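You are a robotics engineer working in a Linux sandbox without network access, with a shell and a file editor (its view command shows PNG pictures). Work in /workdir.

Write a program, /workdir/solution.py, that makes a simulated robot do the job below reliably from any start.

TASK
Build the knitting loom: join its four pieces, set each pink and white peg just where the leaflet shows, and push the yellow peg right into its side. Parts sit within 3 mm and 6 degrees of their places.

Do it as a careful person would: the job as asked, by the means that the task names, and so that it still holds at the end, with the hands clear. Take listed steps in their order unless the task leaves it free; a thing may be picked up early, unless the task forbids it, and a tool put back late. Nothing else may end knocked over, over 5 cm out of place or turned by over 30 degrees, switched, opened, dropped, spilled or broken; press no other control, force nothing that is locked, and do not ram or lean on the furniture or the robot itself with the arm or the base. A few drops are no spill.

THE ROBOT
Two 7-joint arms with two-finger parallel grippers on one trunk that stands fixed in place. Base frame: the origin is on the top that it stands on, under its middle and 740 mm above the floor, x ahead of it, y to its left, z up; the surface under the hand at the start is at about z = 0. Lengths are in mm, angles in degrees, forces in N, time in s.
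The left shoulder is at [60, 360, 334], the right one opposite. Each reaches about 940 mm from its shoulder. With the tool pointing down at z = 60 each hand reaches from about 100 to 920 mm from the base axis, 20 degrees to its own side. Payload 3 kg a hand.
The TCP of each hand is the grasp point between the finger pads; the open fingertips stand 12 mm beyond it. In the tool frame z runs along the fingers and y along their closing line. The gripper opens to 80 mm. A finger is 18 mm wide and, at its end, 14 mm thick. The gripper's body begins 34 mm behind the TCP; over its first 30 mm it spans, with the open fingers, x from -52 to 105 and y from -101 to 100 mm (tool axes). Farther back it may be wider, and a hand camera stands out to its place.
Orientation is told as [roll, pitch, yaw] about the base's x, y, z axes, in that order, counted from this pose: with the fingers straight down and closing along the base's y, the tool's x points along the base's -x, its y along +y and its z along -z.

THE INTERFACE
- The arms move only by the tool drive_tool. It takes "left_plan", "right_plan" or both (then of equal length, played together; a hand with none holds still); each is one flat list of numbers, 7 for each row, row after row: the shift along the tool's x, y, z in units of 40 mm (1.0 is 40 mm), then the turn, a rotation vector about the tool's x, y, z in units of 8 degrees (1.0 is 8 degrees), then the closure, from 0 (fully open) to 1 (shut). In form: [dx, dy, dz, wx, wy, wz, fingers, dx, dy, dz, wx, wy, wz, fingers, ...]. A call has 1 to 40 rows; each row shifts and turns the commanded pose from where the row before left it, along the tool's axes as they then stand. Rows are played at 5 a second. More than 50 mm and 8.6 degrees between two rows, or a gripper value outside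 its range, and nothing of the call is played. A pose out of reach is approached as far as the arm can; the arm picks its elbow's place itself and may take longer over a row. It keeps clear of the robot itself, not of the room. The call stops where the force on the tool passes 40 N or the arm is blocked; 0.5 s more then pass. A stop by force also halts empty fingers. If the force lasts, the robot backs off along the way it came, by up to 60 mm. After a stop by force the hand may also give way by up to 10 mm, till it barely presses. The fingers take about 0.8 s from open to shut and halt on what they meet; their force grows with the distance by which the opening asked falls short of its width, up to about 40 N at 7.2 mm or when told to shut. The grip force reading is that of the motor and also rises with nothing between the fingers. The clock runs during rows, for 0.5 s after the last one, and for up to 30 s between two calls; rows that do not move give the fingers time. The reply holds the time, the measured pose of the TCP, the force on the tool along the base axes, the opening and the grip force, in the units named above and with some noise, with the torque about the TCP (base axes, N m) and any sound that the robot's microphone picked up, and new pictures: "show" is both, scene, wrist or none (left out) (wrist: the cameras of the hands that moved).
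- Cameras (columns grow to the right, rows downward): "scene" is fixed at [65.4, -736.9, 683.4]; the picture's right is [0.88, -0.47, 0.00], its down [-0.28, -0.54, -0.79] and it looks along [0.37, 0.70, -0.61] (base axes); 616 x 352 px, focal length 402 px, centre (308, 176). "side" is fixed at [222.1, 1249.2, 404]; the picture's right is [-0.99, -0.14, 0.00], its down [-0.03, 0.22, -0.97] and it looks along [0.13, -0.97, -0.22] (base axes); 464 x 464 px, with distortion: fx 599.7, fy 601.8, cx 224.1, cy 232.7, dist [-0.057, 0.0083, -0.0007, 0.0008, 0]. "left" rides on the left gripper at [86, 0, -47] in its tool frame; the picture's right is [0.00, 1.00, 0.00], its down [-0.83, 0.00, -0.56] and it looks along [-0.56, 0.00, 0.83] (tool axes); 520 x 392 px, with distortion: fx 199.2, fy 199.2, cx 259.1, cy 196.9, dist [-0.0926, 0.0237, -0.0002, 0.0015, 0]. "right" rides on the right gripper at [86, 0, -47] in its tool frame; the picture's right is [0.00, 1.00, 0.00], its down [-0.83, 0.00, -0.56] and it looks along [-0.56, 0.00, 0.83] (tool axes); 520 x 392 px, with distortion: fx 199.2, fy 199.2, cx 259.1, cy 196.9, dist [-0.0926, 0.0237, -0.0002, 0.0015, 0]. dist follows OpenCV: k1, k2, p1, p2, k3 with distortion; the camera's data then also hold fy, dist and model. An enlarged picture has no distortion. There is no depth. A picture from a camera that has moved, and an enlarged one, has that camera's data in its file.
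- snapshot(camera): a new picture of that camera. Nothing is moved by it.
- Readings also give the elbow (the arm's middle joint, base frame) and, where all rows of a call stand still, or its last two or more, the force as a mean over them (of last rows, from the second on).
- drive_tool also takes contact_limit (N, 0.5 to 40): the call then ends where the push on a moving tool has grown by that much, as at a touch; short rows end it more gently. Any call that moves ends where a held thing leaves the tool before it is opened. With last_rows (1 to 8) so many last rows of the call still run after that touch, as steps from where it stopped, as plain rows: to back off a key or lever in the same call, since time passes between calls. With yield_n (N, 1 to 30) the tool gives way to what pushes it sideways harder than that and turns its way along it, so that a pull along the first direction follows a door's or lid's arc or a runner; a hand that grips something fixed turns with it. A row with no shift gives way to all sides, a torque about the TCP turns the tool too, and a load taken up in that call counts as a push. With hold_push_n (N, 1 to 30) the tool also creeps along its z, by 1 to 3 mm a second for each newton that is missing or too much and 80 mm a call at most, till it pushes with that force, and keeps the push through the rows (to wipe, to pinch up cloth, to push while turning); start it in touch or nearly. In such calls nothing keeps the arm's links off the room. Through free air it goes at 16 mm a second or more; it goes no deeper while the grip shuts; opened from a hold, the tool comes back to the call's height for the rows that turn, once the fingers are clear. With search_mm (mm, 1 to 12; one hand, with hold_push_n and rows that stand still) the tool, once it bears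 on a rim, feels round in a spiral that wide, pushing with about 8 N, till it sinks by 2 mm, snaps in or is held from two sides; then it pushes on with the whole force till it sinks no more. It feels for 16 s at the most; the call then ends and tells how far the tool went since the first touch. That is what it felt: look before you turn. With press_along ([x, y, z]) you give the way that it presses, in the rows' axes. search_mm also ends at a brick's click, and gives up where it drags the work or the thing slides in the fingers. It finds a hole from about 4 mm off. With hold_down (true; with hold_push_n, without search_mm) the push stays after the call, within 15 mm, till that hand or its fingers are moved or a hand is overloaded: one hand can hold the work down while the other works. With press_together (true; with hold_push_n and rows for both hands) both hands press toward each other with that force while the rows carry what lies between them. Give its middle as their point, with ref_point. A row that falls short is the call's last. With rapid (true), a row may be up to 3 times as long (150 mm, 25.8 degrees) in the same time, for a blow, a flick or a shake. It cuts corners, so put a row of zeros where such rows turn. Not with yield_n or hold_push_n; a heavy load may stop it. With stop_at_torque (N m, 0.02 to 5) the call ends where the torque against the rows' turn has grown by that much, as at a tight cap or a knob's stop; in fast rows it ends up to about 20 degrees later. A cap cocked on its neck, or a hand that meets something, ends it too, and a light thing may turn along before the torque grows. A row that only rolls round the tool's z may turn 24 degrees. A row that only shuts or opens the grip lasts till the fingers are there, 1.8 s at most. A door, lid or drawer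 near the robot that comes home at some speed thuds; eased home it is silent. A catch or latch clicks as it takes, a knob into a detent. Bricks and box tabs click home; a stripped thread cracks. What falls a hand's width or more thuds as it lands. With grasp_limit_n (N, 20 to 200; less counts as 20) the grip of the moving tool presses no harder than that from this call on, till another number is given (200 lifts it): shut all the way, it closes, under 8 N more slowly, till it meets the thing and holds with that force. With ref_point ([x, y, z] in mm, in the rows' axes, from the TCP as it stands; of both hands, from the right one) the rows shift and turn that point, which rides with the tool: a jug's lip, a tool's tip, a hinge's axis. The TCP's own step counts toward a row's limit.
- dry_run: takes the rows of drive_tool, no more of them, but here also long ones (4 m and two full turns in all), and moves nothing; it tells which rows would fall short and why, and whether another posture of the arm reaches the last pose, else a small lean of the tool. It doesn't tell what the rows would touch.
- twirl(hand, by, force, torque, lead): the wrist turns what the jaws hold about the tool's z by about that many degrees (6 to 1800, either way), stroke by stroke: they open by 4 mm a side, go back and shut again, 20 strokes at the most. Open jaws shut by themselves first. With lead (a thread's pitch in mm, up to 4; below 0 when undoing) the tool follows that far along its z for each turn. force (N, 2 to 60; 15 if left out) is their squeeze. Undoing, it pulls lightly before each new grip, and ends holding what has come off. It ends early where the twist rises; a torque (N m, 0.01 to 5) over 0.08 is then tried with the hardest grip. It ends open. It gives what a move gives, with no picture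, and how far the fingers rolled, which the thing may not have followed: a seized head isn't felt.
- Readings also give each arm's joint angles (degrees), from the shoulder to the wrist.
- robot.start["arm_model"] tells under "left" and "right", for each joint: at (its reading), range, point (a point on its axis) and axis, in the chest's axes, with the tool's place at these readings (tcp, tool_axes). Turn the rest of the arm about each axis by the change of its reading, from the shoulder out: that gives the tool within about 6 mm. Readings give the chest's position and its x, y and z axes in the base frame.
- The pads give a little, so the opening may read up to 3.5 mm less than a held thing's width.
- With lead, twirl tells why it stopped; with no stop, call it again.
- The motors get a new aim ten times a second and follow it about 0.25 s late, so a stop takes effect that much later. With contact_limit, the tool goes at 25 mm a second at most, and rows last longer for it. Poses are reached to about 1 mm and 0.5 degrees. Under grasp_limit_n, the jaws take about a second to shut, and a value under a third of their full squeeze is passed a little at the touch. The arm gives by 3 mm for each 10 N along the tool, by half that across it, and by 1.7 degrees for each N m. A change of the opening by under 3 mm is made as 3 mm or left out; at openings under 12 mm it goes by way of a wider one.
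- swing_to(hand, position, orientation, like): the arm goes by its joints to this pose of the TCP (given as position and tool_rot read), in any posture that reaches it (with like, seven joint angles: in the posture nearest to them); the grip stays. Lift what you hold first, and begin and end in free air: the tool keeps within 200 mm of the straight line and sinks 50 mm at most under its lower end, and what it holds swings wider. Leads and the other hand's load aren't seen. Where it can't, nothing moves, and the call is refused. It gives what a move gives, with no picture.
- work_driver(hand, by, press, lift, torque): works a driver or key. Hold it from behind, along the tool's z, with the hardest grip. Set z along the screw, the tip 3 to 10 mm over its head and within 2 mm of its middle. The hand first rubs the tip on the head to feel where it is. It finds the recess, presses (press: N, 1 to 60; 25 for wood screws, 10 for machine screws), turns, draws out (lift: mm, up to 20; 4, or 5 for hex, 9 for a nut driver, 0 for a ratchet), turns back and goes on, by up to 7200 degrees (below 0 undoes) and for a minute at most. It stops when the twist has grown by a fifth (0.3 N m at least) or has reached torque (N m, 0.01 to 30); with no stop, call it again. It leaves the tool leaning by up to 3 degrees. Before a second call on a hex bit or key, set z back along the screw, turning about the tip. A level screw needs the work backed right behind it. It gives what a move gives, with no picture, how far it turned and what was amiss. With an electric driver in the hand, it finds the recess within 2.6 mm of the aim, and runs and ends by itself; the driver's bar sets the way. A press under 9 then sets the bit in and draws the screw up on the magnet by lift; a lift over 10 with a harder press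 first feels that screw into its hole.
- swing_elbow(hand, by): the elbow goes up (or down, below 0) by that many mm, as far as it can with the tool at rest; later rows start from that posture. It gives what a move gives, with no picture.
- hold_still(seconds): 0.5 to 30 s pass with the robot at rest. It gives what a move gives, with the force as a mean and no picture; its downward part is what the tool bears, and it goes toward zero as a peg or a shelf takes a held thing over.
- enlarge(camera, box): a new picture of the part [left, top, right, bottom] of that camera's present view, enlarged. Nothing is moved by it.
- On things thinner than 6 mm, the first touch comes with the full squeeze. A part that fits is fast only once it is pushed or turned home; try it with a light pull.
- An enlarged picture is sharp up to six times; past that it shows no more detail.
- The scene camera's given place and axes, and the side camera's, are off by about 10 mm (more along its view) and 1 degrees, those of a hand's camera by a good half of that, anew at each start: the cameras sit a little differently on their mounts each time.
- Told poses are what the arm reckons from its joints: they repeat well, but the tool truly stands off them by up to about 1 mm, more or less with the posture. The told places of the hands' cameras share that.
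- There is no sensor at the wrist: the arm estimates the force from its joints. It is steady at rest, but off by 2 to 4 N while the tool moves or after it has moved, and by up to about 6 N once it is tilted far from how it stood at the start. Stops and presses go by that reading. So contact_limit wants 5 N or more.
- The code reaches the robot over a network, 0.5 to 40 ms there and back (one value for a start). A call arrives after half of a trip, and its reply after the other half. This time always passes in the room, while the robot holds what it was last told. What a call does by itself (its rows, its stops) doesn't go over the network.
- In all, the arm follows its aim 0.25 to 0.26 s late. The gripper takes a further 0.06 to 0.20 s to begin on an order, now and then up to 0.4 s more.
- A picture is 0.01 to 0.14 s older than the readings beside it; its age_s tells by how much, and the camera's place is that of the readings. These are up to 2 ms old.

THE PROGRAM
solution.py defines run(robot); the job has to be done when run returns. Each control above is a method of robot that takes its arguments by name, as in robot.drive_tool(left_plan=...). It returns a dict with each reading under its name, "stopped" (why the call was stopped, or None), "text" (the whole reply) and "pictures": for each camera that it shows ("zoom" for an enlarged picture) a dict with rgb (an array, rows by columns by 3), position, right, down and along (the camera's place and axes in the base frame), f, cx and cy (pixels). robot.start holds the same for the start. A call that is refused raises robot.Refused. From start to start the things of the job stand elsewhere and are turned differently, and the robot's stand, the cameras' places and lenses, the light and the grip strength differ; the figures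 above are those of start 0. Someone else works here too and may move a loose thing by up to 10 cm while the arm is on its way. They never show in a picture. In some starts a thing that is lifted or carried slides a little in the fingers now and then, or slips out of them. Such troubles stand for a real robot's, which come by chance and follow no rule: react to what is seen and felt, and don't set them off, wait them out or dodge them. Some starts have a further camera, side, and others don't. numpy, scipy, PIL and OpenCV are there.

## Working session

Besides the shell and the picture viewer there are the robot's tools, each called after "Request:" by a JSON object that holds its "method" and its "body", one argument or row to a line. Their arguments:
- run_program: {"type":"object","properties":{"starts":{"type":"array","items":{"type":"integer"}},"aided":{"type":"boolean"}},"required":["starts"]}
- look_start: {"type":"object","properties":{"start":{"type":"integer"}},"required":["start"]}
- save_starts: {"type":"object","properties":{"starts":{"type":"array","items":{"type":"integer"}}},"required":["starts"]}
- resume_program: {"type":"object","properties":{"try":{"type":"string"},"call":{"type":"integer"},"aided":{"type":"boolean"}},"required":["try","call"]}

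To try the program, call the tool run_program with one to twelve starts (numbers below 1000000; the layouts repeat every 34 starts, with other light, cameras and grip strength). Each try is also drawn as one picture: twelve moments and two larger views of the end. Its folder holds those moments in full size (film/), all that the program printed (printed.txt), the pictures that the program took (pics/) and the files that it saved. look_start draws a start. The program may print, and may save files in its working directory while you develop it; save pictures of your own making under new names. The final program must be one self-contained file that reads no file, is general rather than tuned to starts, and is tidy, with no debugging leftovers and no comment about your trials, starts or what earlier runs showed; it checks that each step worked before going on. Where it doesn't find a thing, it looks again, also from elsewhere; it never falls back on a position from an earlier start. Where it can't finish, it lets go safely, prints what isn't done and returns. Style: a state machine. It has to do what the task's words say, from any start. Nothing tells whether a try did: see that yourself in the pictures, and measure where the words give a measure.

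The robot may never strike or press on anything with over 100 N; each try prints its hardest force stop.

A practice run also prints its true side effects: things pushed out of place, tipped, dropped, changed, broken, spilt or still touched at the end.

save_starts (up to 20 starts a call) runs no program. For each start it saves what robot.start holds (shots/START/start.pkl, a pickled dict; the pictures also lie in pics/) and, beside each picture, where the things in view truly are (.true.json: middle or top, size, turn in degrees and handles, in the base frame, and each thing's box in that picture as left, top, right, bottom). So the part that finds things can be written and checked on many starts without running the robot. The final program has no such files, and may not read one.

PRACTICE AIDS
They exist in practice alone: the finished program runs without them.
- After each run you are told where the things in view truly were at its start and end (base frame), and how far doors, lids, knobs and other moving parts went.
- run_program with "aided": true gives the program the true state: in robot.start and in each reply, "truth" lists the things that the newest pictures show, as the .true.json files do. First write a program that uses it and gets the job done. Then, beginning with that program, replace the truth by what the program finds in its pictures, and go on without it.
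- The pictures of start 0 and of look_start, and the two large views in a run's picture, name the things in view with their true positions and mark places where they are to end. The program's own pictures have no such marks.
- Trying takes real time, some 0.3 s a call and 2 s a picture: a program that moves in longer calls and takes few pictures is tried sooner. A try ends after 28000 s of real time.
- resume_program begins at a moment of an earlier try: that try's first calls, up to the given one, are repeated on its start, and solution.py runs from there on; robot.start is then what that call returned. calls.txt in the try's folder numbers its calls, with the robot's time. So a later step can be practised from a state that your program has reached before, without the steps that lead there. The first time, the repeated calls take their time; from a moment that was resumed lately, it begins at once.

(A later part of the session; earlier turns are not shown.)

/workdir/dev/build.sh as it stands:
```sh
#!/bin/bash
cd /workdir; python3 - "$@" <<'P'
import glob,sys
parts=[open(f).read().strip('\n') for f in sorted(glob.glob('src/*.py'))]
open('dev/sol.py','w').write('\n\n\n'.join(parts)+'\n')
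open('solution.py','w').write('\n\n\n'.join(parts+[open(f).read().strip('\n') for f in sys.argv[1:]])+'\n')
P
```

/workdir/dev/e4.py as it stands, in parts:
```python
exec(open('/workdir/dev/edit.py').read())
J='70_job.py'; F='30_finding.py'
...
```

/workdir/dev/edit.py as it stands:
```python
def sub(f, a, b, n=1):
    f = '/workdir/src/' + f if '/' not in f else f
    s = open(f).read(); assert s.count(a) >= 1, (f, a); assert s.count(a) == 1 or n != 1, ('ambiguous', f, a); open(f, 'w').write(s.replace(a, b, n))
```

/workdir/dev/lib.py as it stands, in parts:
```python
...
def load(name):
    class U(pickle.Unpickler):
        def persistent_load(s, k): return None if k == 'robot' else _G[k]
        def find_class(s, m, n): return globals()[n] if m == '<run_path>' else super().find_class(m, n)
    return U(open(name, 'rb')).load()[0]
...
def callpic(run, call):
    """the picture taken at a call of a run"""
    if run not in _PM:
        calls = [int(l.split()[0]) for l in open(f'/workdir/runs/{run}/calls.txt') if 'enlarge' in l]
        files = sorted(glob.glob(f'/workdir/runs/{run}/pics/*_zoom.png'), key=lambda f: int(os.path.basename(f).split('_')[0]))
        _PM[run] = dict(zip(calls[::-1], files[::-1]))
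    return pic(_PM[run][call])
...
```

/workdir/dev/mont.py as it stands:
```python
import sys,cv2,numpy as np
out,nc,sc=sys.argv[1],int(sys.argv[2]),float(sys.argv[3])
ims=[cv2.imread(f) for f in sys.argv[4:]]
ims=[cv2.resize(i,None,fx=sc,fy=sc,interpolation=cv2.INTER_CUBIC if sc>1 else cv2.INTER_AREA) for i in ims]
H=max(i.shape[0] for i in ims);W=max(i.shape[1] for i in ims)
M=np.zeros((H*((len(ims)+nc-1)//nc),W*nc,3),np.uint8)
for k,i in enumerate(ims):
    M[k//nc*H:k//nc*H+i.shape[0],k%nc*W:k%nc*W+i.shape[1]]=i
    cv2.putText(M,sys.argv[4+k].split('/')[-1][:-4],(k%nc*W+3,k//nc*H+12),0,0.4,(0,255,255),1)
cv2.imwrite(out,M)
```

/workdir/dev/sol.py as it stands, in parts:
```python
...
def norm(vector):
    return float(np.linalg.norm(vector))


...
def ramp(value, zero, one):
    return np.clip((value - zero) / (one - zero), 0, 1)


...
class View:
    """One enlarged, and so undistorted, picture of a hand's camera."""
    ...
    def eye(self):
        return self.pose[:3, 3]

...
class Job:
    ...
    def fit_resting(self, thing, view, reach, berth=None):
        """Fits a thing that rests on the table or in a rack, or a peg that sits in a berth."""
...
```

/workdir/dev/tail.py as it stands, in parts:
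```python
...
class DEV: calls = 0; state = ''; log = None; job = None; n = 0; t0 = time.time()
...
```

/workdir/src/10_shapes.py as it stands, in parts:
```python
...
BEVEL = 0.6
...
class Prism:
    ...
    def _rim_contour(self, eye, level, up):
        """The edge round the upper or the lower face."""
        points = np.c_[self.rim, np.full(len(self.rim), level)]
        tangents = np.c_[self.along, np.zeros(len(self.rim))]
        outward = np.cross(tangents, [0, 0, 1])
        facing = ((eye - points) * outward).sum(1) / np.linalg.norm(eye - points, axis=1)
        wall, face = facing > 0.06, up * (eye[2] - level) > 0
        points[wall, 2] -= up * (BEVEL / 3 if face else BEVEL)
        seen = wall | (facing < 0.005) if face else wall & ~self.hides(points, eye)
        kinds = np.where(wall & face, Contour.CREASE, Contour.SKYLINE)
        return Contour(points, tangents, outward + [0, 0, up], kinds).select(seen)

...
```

```bash
cd /workdir && grep -v "^      fit" runs/055_start129/log.txt | cut -c1-200 | head -48; grep -A7 "^FETCH" runs/055_start129/log.txt | grep "fit" | head -8; ls runs/055_start129/d*.jpg | head -24 | xargs -n1 basename | tr '\n' ' '; python dev/mont.py /tmp/a.png 4 0.45 $(ls runs/055_start129/d*.jpg | head -16)
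```

```text
RECOVER call 228 clock 317.2 real 1
SURVEY call 231 clock 321.2 real 3
  found {'wood_f': 3, 'teal_f': 3, 'purple_f': 1, 'pink': 7, 'white': 7, 'yellow': 1} lying 0 seated 3 MB 413
CHOOSE call 282 clock 355.6 real 67
  task teal bar [ 416. -244.   16.] -> spot [ 354. -190.   67.] left cost 14.13 pick [ -61.  701.   24. -119.   40.   -1.] put [-61. 611.  86.  31. -50.   0.]
FETCH call 283 clock 355.6 real 77
  TROUBLE the teal bar is not where it was
RECOVER call 287 clock 397.2 real 83
SURVEY call 290 clock 400.5 real 84
  found {'wood_f': 3, 'teal_f': 3, 'purple_f': 1, 'pink': 7, 'white': 7, 'yellow': 1} lying 0 seated 3 MB 437
CHOOSE call 341 clock 433.2 real 151
  task teal bar [ 416. -244.   15.] -> spot [ 354. -190.   67.] left cost 14.12 pick [ -61.  701.   24. -118.   40.    1.] put [-61. 611.  86.  31. -50.   0.]
FETCH call 342 clock 433.2 real 163
CARRY call 350 clock 478.9 real 171
AIM call 355 clock 490.4 real 187
LAY call 356 clock 490.4 real 187
RELEASE call 358 clock 493.0 real 190
CHECK call 360 clock 495.3 real 191
CHOOSE call 361 clock 495.3 real 191
  task teal bar [ 357. -191.   66.] -> spot [ 360. -180.    0.] left cost 5.5 pick [-60. 616.  85. -61. -50.   2.] put [-62. 628.  17. -58.  40.   0.]
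FETCH call 362 clock 495.3 real 193
CARRY call 370 clock 506.9 real 199
AIM call 375 clock 517.9 real 212
LAY call 376 clock 517.9 real 213
RELEASE call 378 clock 520.7 real 216
CHECK call 380 clock 523.2 real 217
CHOOSE call 381 clock 523.2 real 217
  task teal bar [ 361. -180.    0.] -> teal bar [464. 220.   0.] left cost 0.1 pick [-61. 618.  14. -59.  -0.   0.] put [-19. 428.  14. -41.  -0.   0.]
FETCH call 382 clock 523.2 real 218
CARRY call 389 clock 531.1 real 222
AIM call 394 clock 538.3 real 233
  gap error 0.99 [-0.1095254234562617, 0.3666998076000709]
ENTER call 395 clock 538.3 real 233
    meas [-0.12 -1.21 25.51 -0.26 -0.09 -0.24] F [ 0.5 -0.1 -0.5] w 29.8
    meas [-0.28  0.82 25.66 -0.21 -0.12 -0.14] F [ 0.4 -0.3 -0.2] w 29.8
    meas [ 0.48 -0.34 24.24 -0.29 -0.12 -0.26] F [ 0.7 -0.3 -0.2] w 29.8
    meas [ 0.23 -0.16 24.39  0.16  0.13  0.25] F [ 0.4 -0.4 -0.3] w 29.8
    meas [ 0.14 -0.15 24.57  0.34  0.01  0.24] F [ 0.3 -0.4 -0.3] w 29.8
    meas [-0.24  0.49 14.17  0.21 -0.69  0.52] F [-0.2 -0.9  0.1] w 29.8
SEAT call 407 clock 545.6 real 244
    meas [-0.31  0.53 14.34  0.44 -0.84  0.52] F [-0.2 -0.9  0.1] w 29.8
    meas [-0.32  0.56  0.03  0.67 -0.18  0.43] F [ 0.  -0.3  2.6] w 29.8
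RELEASE call 410 clock 548.6 real 249
CHECK call 412 clock 551.2 real 250
  seated teal bar misfit 0.64 [-0.26  0.13  0.33]
CHOOSE call 413 clock 551.2 real 251
PARK call 413 clock 551.2 real 251
      fit 287 P teal r 6 q 0.51 n 150 [ 0.09 -0.22 -1.01] [-0.71 -0.09  0.24]
      fit 346 P teal r 6 q 0.58 n 150 [-1.05 -0.22 -0.64] [ 0.58 -0.01  0.03]
      fit 349 P teal r 3 q 0.79 n 118 [-0.3   0.21  1.85] [ 1.08  0.57 -0.12]
      fit 352 P teal r 2 q 0.76 n 110 [ 0.45  0.14 -0.25] [-0.11  0.04 -0.12]
      fit 352 P teal r 2 q 0.48 n 107 [ 1.52 -0.09 -0.41] [-0.18  0.54  0.01]
      fit 352 P teal r 2 q 0.32 n 102 [ 0.12  0.42 -0.02] [-0.01  0.09  0.24]
      fit 352 P teal r 2 q 0.94 n 110 [-0.97  0.14  0.12] [ 0.03  0.38 -0.31]
      fit 365 P teal r 6 q 1.0 n 213 [ 0.97 -0.08  0.25] [1.06 1.17 0.42]
d0287_fetch.jpg d0346_fetch.jpg d0349_fetch.jpg d0352_carry.jpg d0354_carry.jpg d0356_aim.jpg d0361_check.jpg d0365_fetch.jpg d0368_fetch.jpg d0372_carry.jpg d0374_carry.jpg d0376_aim.jpg d0381_check.jpg d0385_fetch.jpg d0388_fetch.jpg d0391_carry.jpg d0393_carry.jpg d0395_aim.jpg d0397_enter.jpg d0399_enter.jpg d0401_enter.jpg d0403_enter.jpg d0405_enter.jpg d0407_enter.jpg 
```

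View /tmp/a.png

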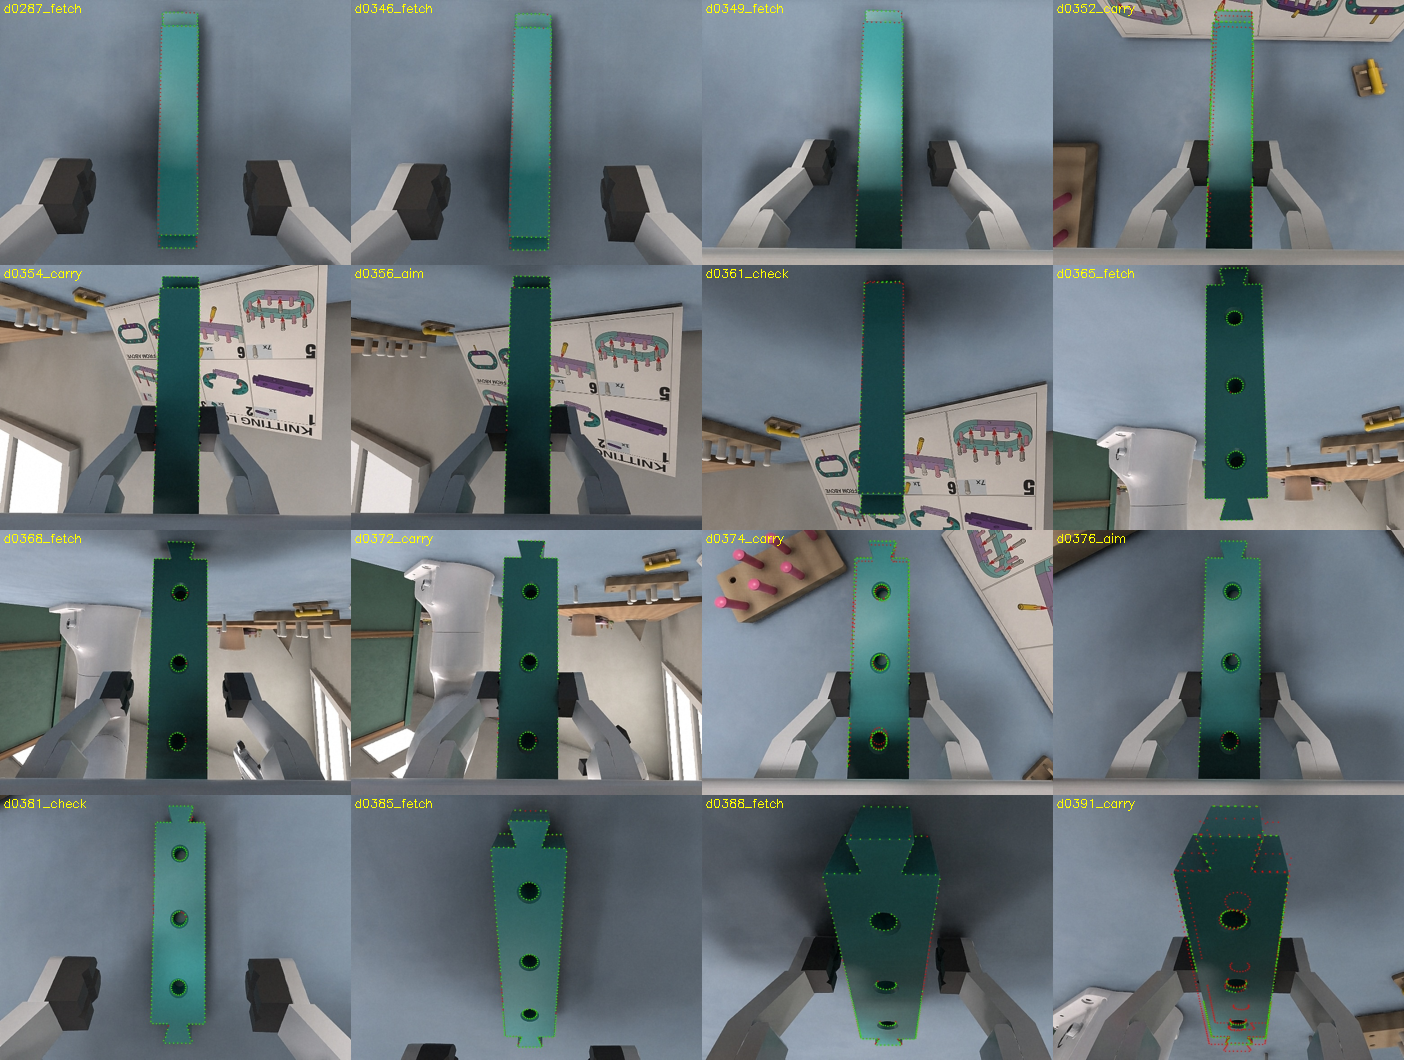

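```bash
cd /workdir && python - <<'EOF'
exec(open('dev/edit.py').read())
sub('10_shapes.py', '''        facing = ((eye - points) * outward).sum(1) / np.linalg.norm(eye - points, axis=1)
        wall, face = facing > 0.06, up * (eye[2] - level) > 0
        points[wall, 2] -= up * (BEVEL / 3 if face else BEVEL)
''', '''        sight = (eye - points) / np.linalg.norm(eye - points, axis=1, keepdims=True)
        facing = (sight * outward).sum(1)
        wall, face = facing > 0.06, up * (eye[2] - level) > 0
        points[wall, 2] -= up * (BEVEL / 3 if face else BEVEL) * ramp(np.abs(sight[wall, 2]), 0.1, 0.3)
''')
EOF
bash dev/build.sh dev/tail.py; cat > dev/f7.py <<'EOF'
exec(open('/workdir/dev/lib.py').read())
DEV.state = 'x'; os.chdir('/tmp')
for run, c, p in (('055_start129', 283, 287), ('055_start129', 342, 346)):
    j = load(f'/workdir/runs/{run}/st{c:04d}_fetch.pkl'); arm = j.task.arm
    v = View(callpic(run, p), arm.camera, None, 54); DEV.calls = p
    j.fit_resting(j.task.thing, v, 6)
EOF
python dev/f7.py;  grep -v "^      fit" runs/056_start122/log.txt | cut -c1-200 | head -30; grep fit runs/056_start122/log.txt | head -22 | awk '$6==6||$6==3||$8>0.6' ; python dev/mont.py /tmp/a.png 4 0.45 $(ls runs/056_start122/d*.jpg | head -8) runs/056_start122/film/0[3-6]*
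```

```text
      fit 287 P teal r 6 q 0.87 n 150 [0.33 0.03 0.11] [-0.28 -0.17  0.22]
      fit 346 P teal r 6 q 0.93 n 150 [-0.85  0.05  0.36] [ 1.02 -0.06 -0.04]
SURVEY call 222 clock 283.4 real 44
  found {'wood_f': 3, 'teal_f': 3, 'purple_f': 1, 'pink': 7, 'white': 7, 'yellow': 1} lying 1 seated 2 MB 413
CHOOSE call 271 clock 308.9 real 97
  task teal bend [ 362. -440.   65.] -> spot [ 419. -808.    0.] right cost 9.65 pick [-24. 301.  55. 164. -41. -16.] put [-49. 615.  17. -56.  47.   0.]
FETCH call 272 clock 308.9 real 107
CARRY call 280 clock 351.6 real 113
AIM call 285 clock 366.0 real 126
LAY call 286 clock 366.0 real 127
RELEASE call 288 clock 368.6 real 129
CHECK call 290 clock 371.3 real 130
CHOOSE call 291 clock 371.3 real 130
  task teal bend [ 419. -808.    0.] -> left bend [387. 242.   0.] right cost 0.69 pick [-48. 536.  14.  48.  -0.   0.] put [ 66. 686.  14.  -3.  -0.   0.]
FETCH call 292 clock 371.3 real 130
CARRY call 300 clock 381.6 real 136
AIM call 305 clock 393.9 real 149
ENTER call 306 clock 393.9 real 150
    meas [ 0.36  0.08 25.76 -0.02 -0.38  0.13] F [ 0.4 -0.4  0.8] w 30.9
    meas [ 0.37 -0.12 24.64 -0.29 -0.03  0.3 ] F [-0.7 -0.3  0.6] w 30.9
    meas [-0.64  0.14 13.38  0.09  0.5  -0.22] F [-0.7 -0.5  0.3] w 30.9
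SEAT call 312 clock 398.5 real 157
    meas [-0.55  0.27 13.67 -0.01  0.45 -0.13] F [-0.7 -0.5  0.3] w 30.9
    meas [ 0.32 -0.27  0.92 -0.49  0.32  0.33] F [-0.2 -1.3  3.9] w 30.9
RELEASE call 315 clock 401.4 real 162
CHECK call 317 clock 404.1 real 163
  seated left bend misfit 2.11 [0.15 0.15 1.5 ]
CHOOSE call 318 clock 404.1 real 164
  task teal bar [ 249. -454.    0.] -> spot [ 255. -795.    0.] right cost 5.01 pick [-19. 243.  17.  40.  30.   0.] put [-63. 514.  17.  33.  30.   0.]
FETCH call 319 clock 404.1 real 164
CARRY call 326 clock 417.4 real 171
    ! 329 drive_tool stopped in row 13 (right hand): the held thing left the tool; the commanded pose is now th  [([295.2, -816.7, 99.9], [0.2, 0.2, 0.1])]
      fit 275 P teal r 6 q 0.9 n 281 [-0.16  0.42 -1.22] [ 0.58  0.85 -0.11]
      fit 278 P teal r 3 q 0.85 n 247 [-0.12  0.21  0.01] [-0.11 -0.19 -0.14]
      fit 282 P teal r 2 q 0.72 n 232 [-0.73  0.62  0.02] [-1.26 -0.93  1.63]
      fit 282 P teal r 9 q 0.91 n 234 [1.47 1.71 1.5 ] [-1.75 -0.27  1.91]
      fit 284 P teal r 2 q 0.93 n 232 [0.09 0.13 0.01] [-0.08 -0.21  0.09]
      fit 286 P teal r 2 q 0.88 n 234 [ 0.12  0.13 -0.02] [-0.13 -0.16  0.05]
      fit 286 P teal r 2 q 0.9 n 236 [ 2.27  0.11 -2.03] [-0.12 -0.13  0.05]
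      fit 286 P teal r 2 q 0.87 n 233 [-2.04  0.13  1.99] [-0.06 -0.26  0.11]
      fit 291 P teal r 6 q 0.95 n 244 [-0.43 -0.24 -0.65] [-0.02  0.13  0.05]
      fit 295 P teal r 6 q 0.97 n 236 [-0.17  0.04 -0.87] [-0.07  0.17 -0.05]
      fit 298 P teal r 3 q 0.91 n 149 [ 0.23 -0.19 -1.48] [-0.09 -0.11 -0.17]
      fit 302 P teal r 2 q 0.84 n 133 [0.25 0.32 0.89] [ 0.18  0.03 -0.2 ]
      fit 302 P teal r 2 q 0.84 n 134 [ 0.14  0.24 -2.01] [-0.03 -0.07 -0.13]
      fit 302 P teal r 9 q 0.83 n 132 [0.21 0.31 0.91] [ 0.12  0.01 -0.19]
      fit 304 P teal r 2 q 0.74 n 139 [0.5  0.33 0.84] [-0.07 -0.03 -0.15]
      fit 304 P teal r 2 q 0.78 n 134 [ 0.06  0.3  -1.96] [-0.05 -0.2  -0.09]
```

View /tmp/a.png

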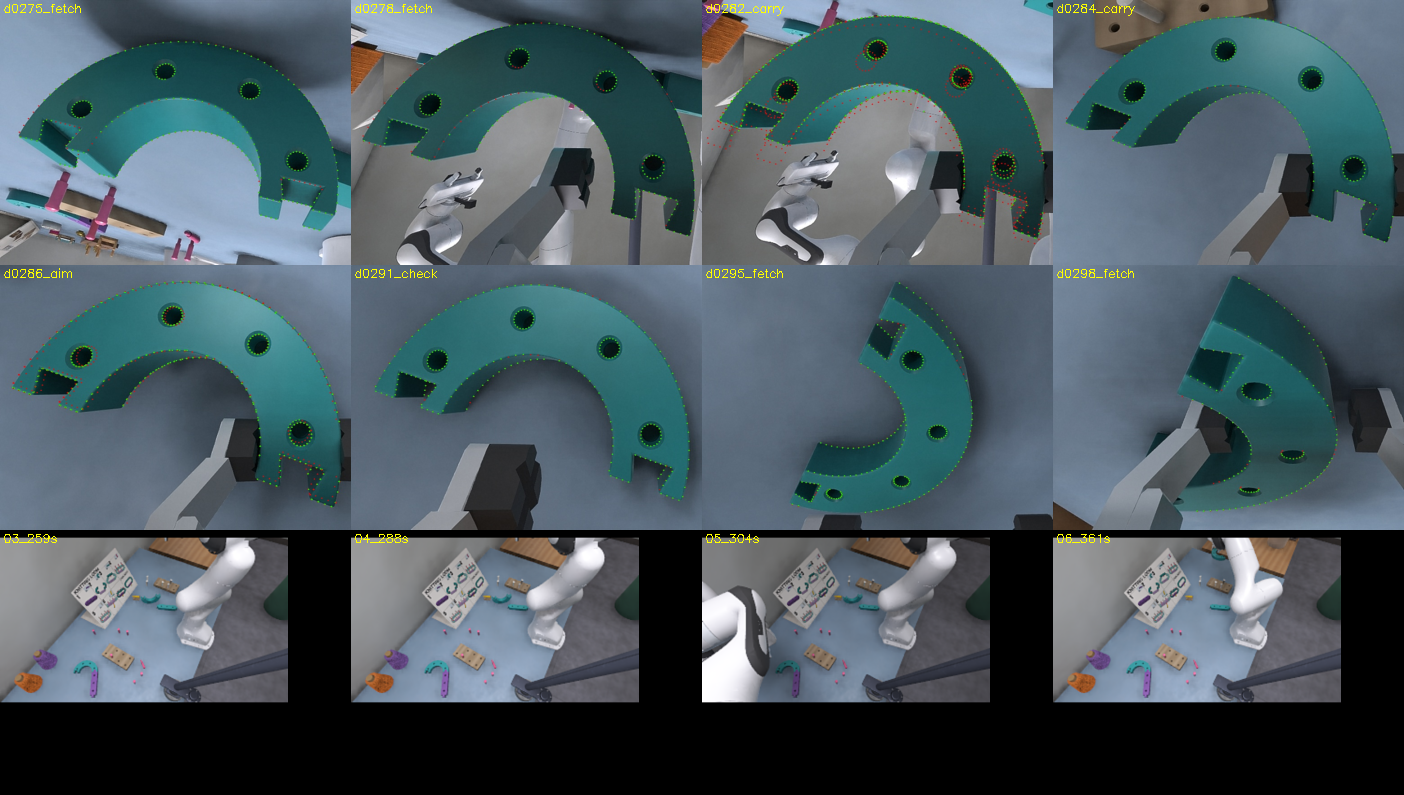

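```bash
cd /workdir && wc -l src/*.py && awk 'length>120 {print FILENAME": "FNR": "length}' src/*.py
```

```text
   112 src/00_head.py
   275 src/10_shapes.py
   279 src/20_vision.py
   452 src/30_finding.py
   181 src/40_arms.py
    95 src/50_world.py
   147 src/55_loom.py
   358 src/60_planning.py
   625 src/70_job.py
  2524 total
src/20_vision.py: 254: 121
src/30_finding.py: 173: 121
src/30_finding.py: 393: 121
src/60_planning.py: 37: 121
src/60_planning.py: 62: 122
src/60_planning.py: 148: 126
src/60_planning.py: 243: 121
src/60_planning.py: 254: 121
src/70_job.py: 109: 124
src/70_job.py: 200: 124
```

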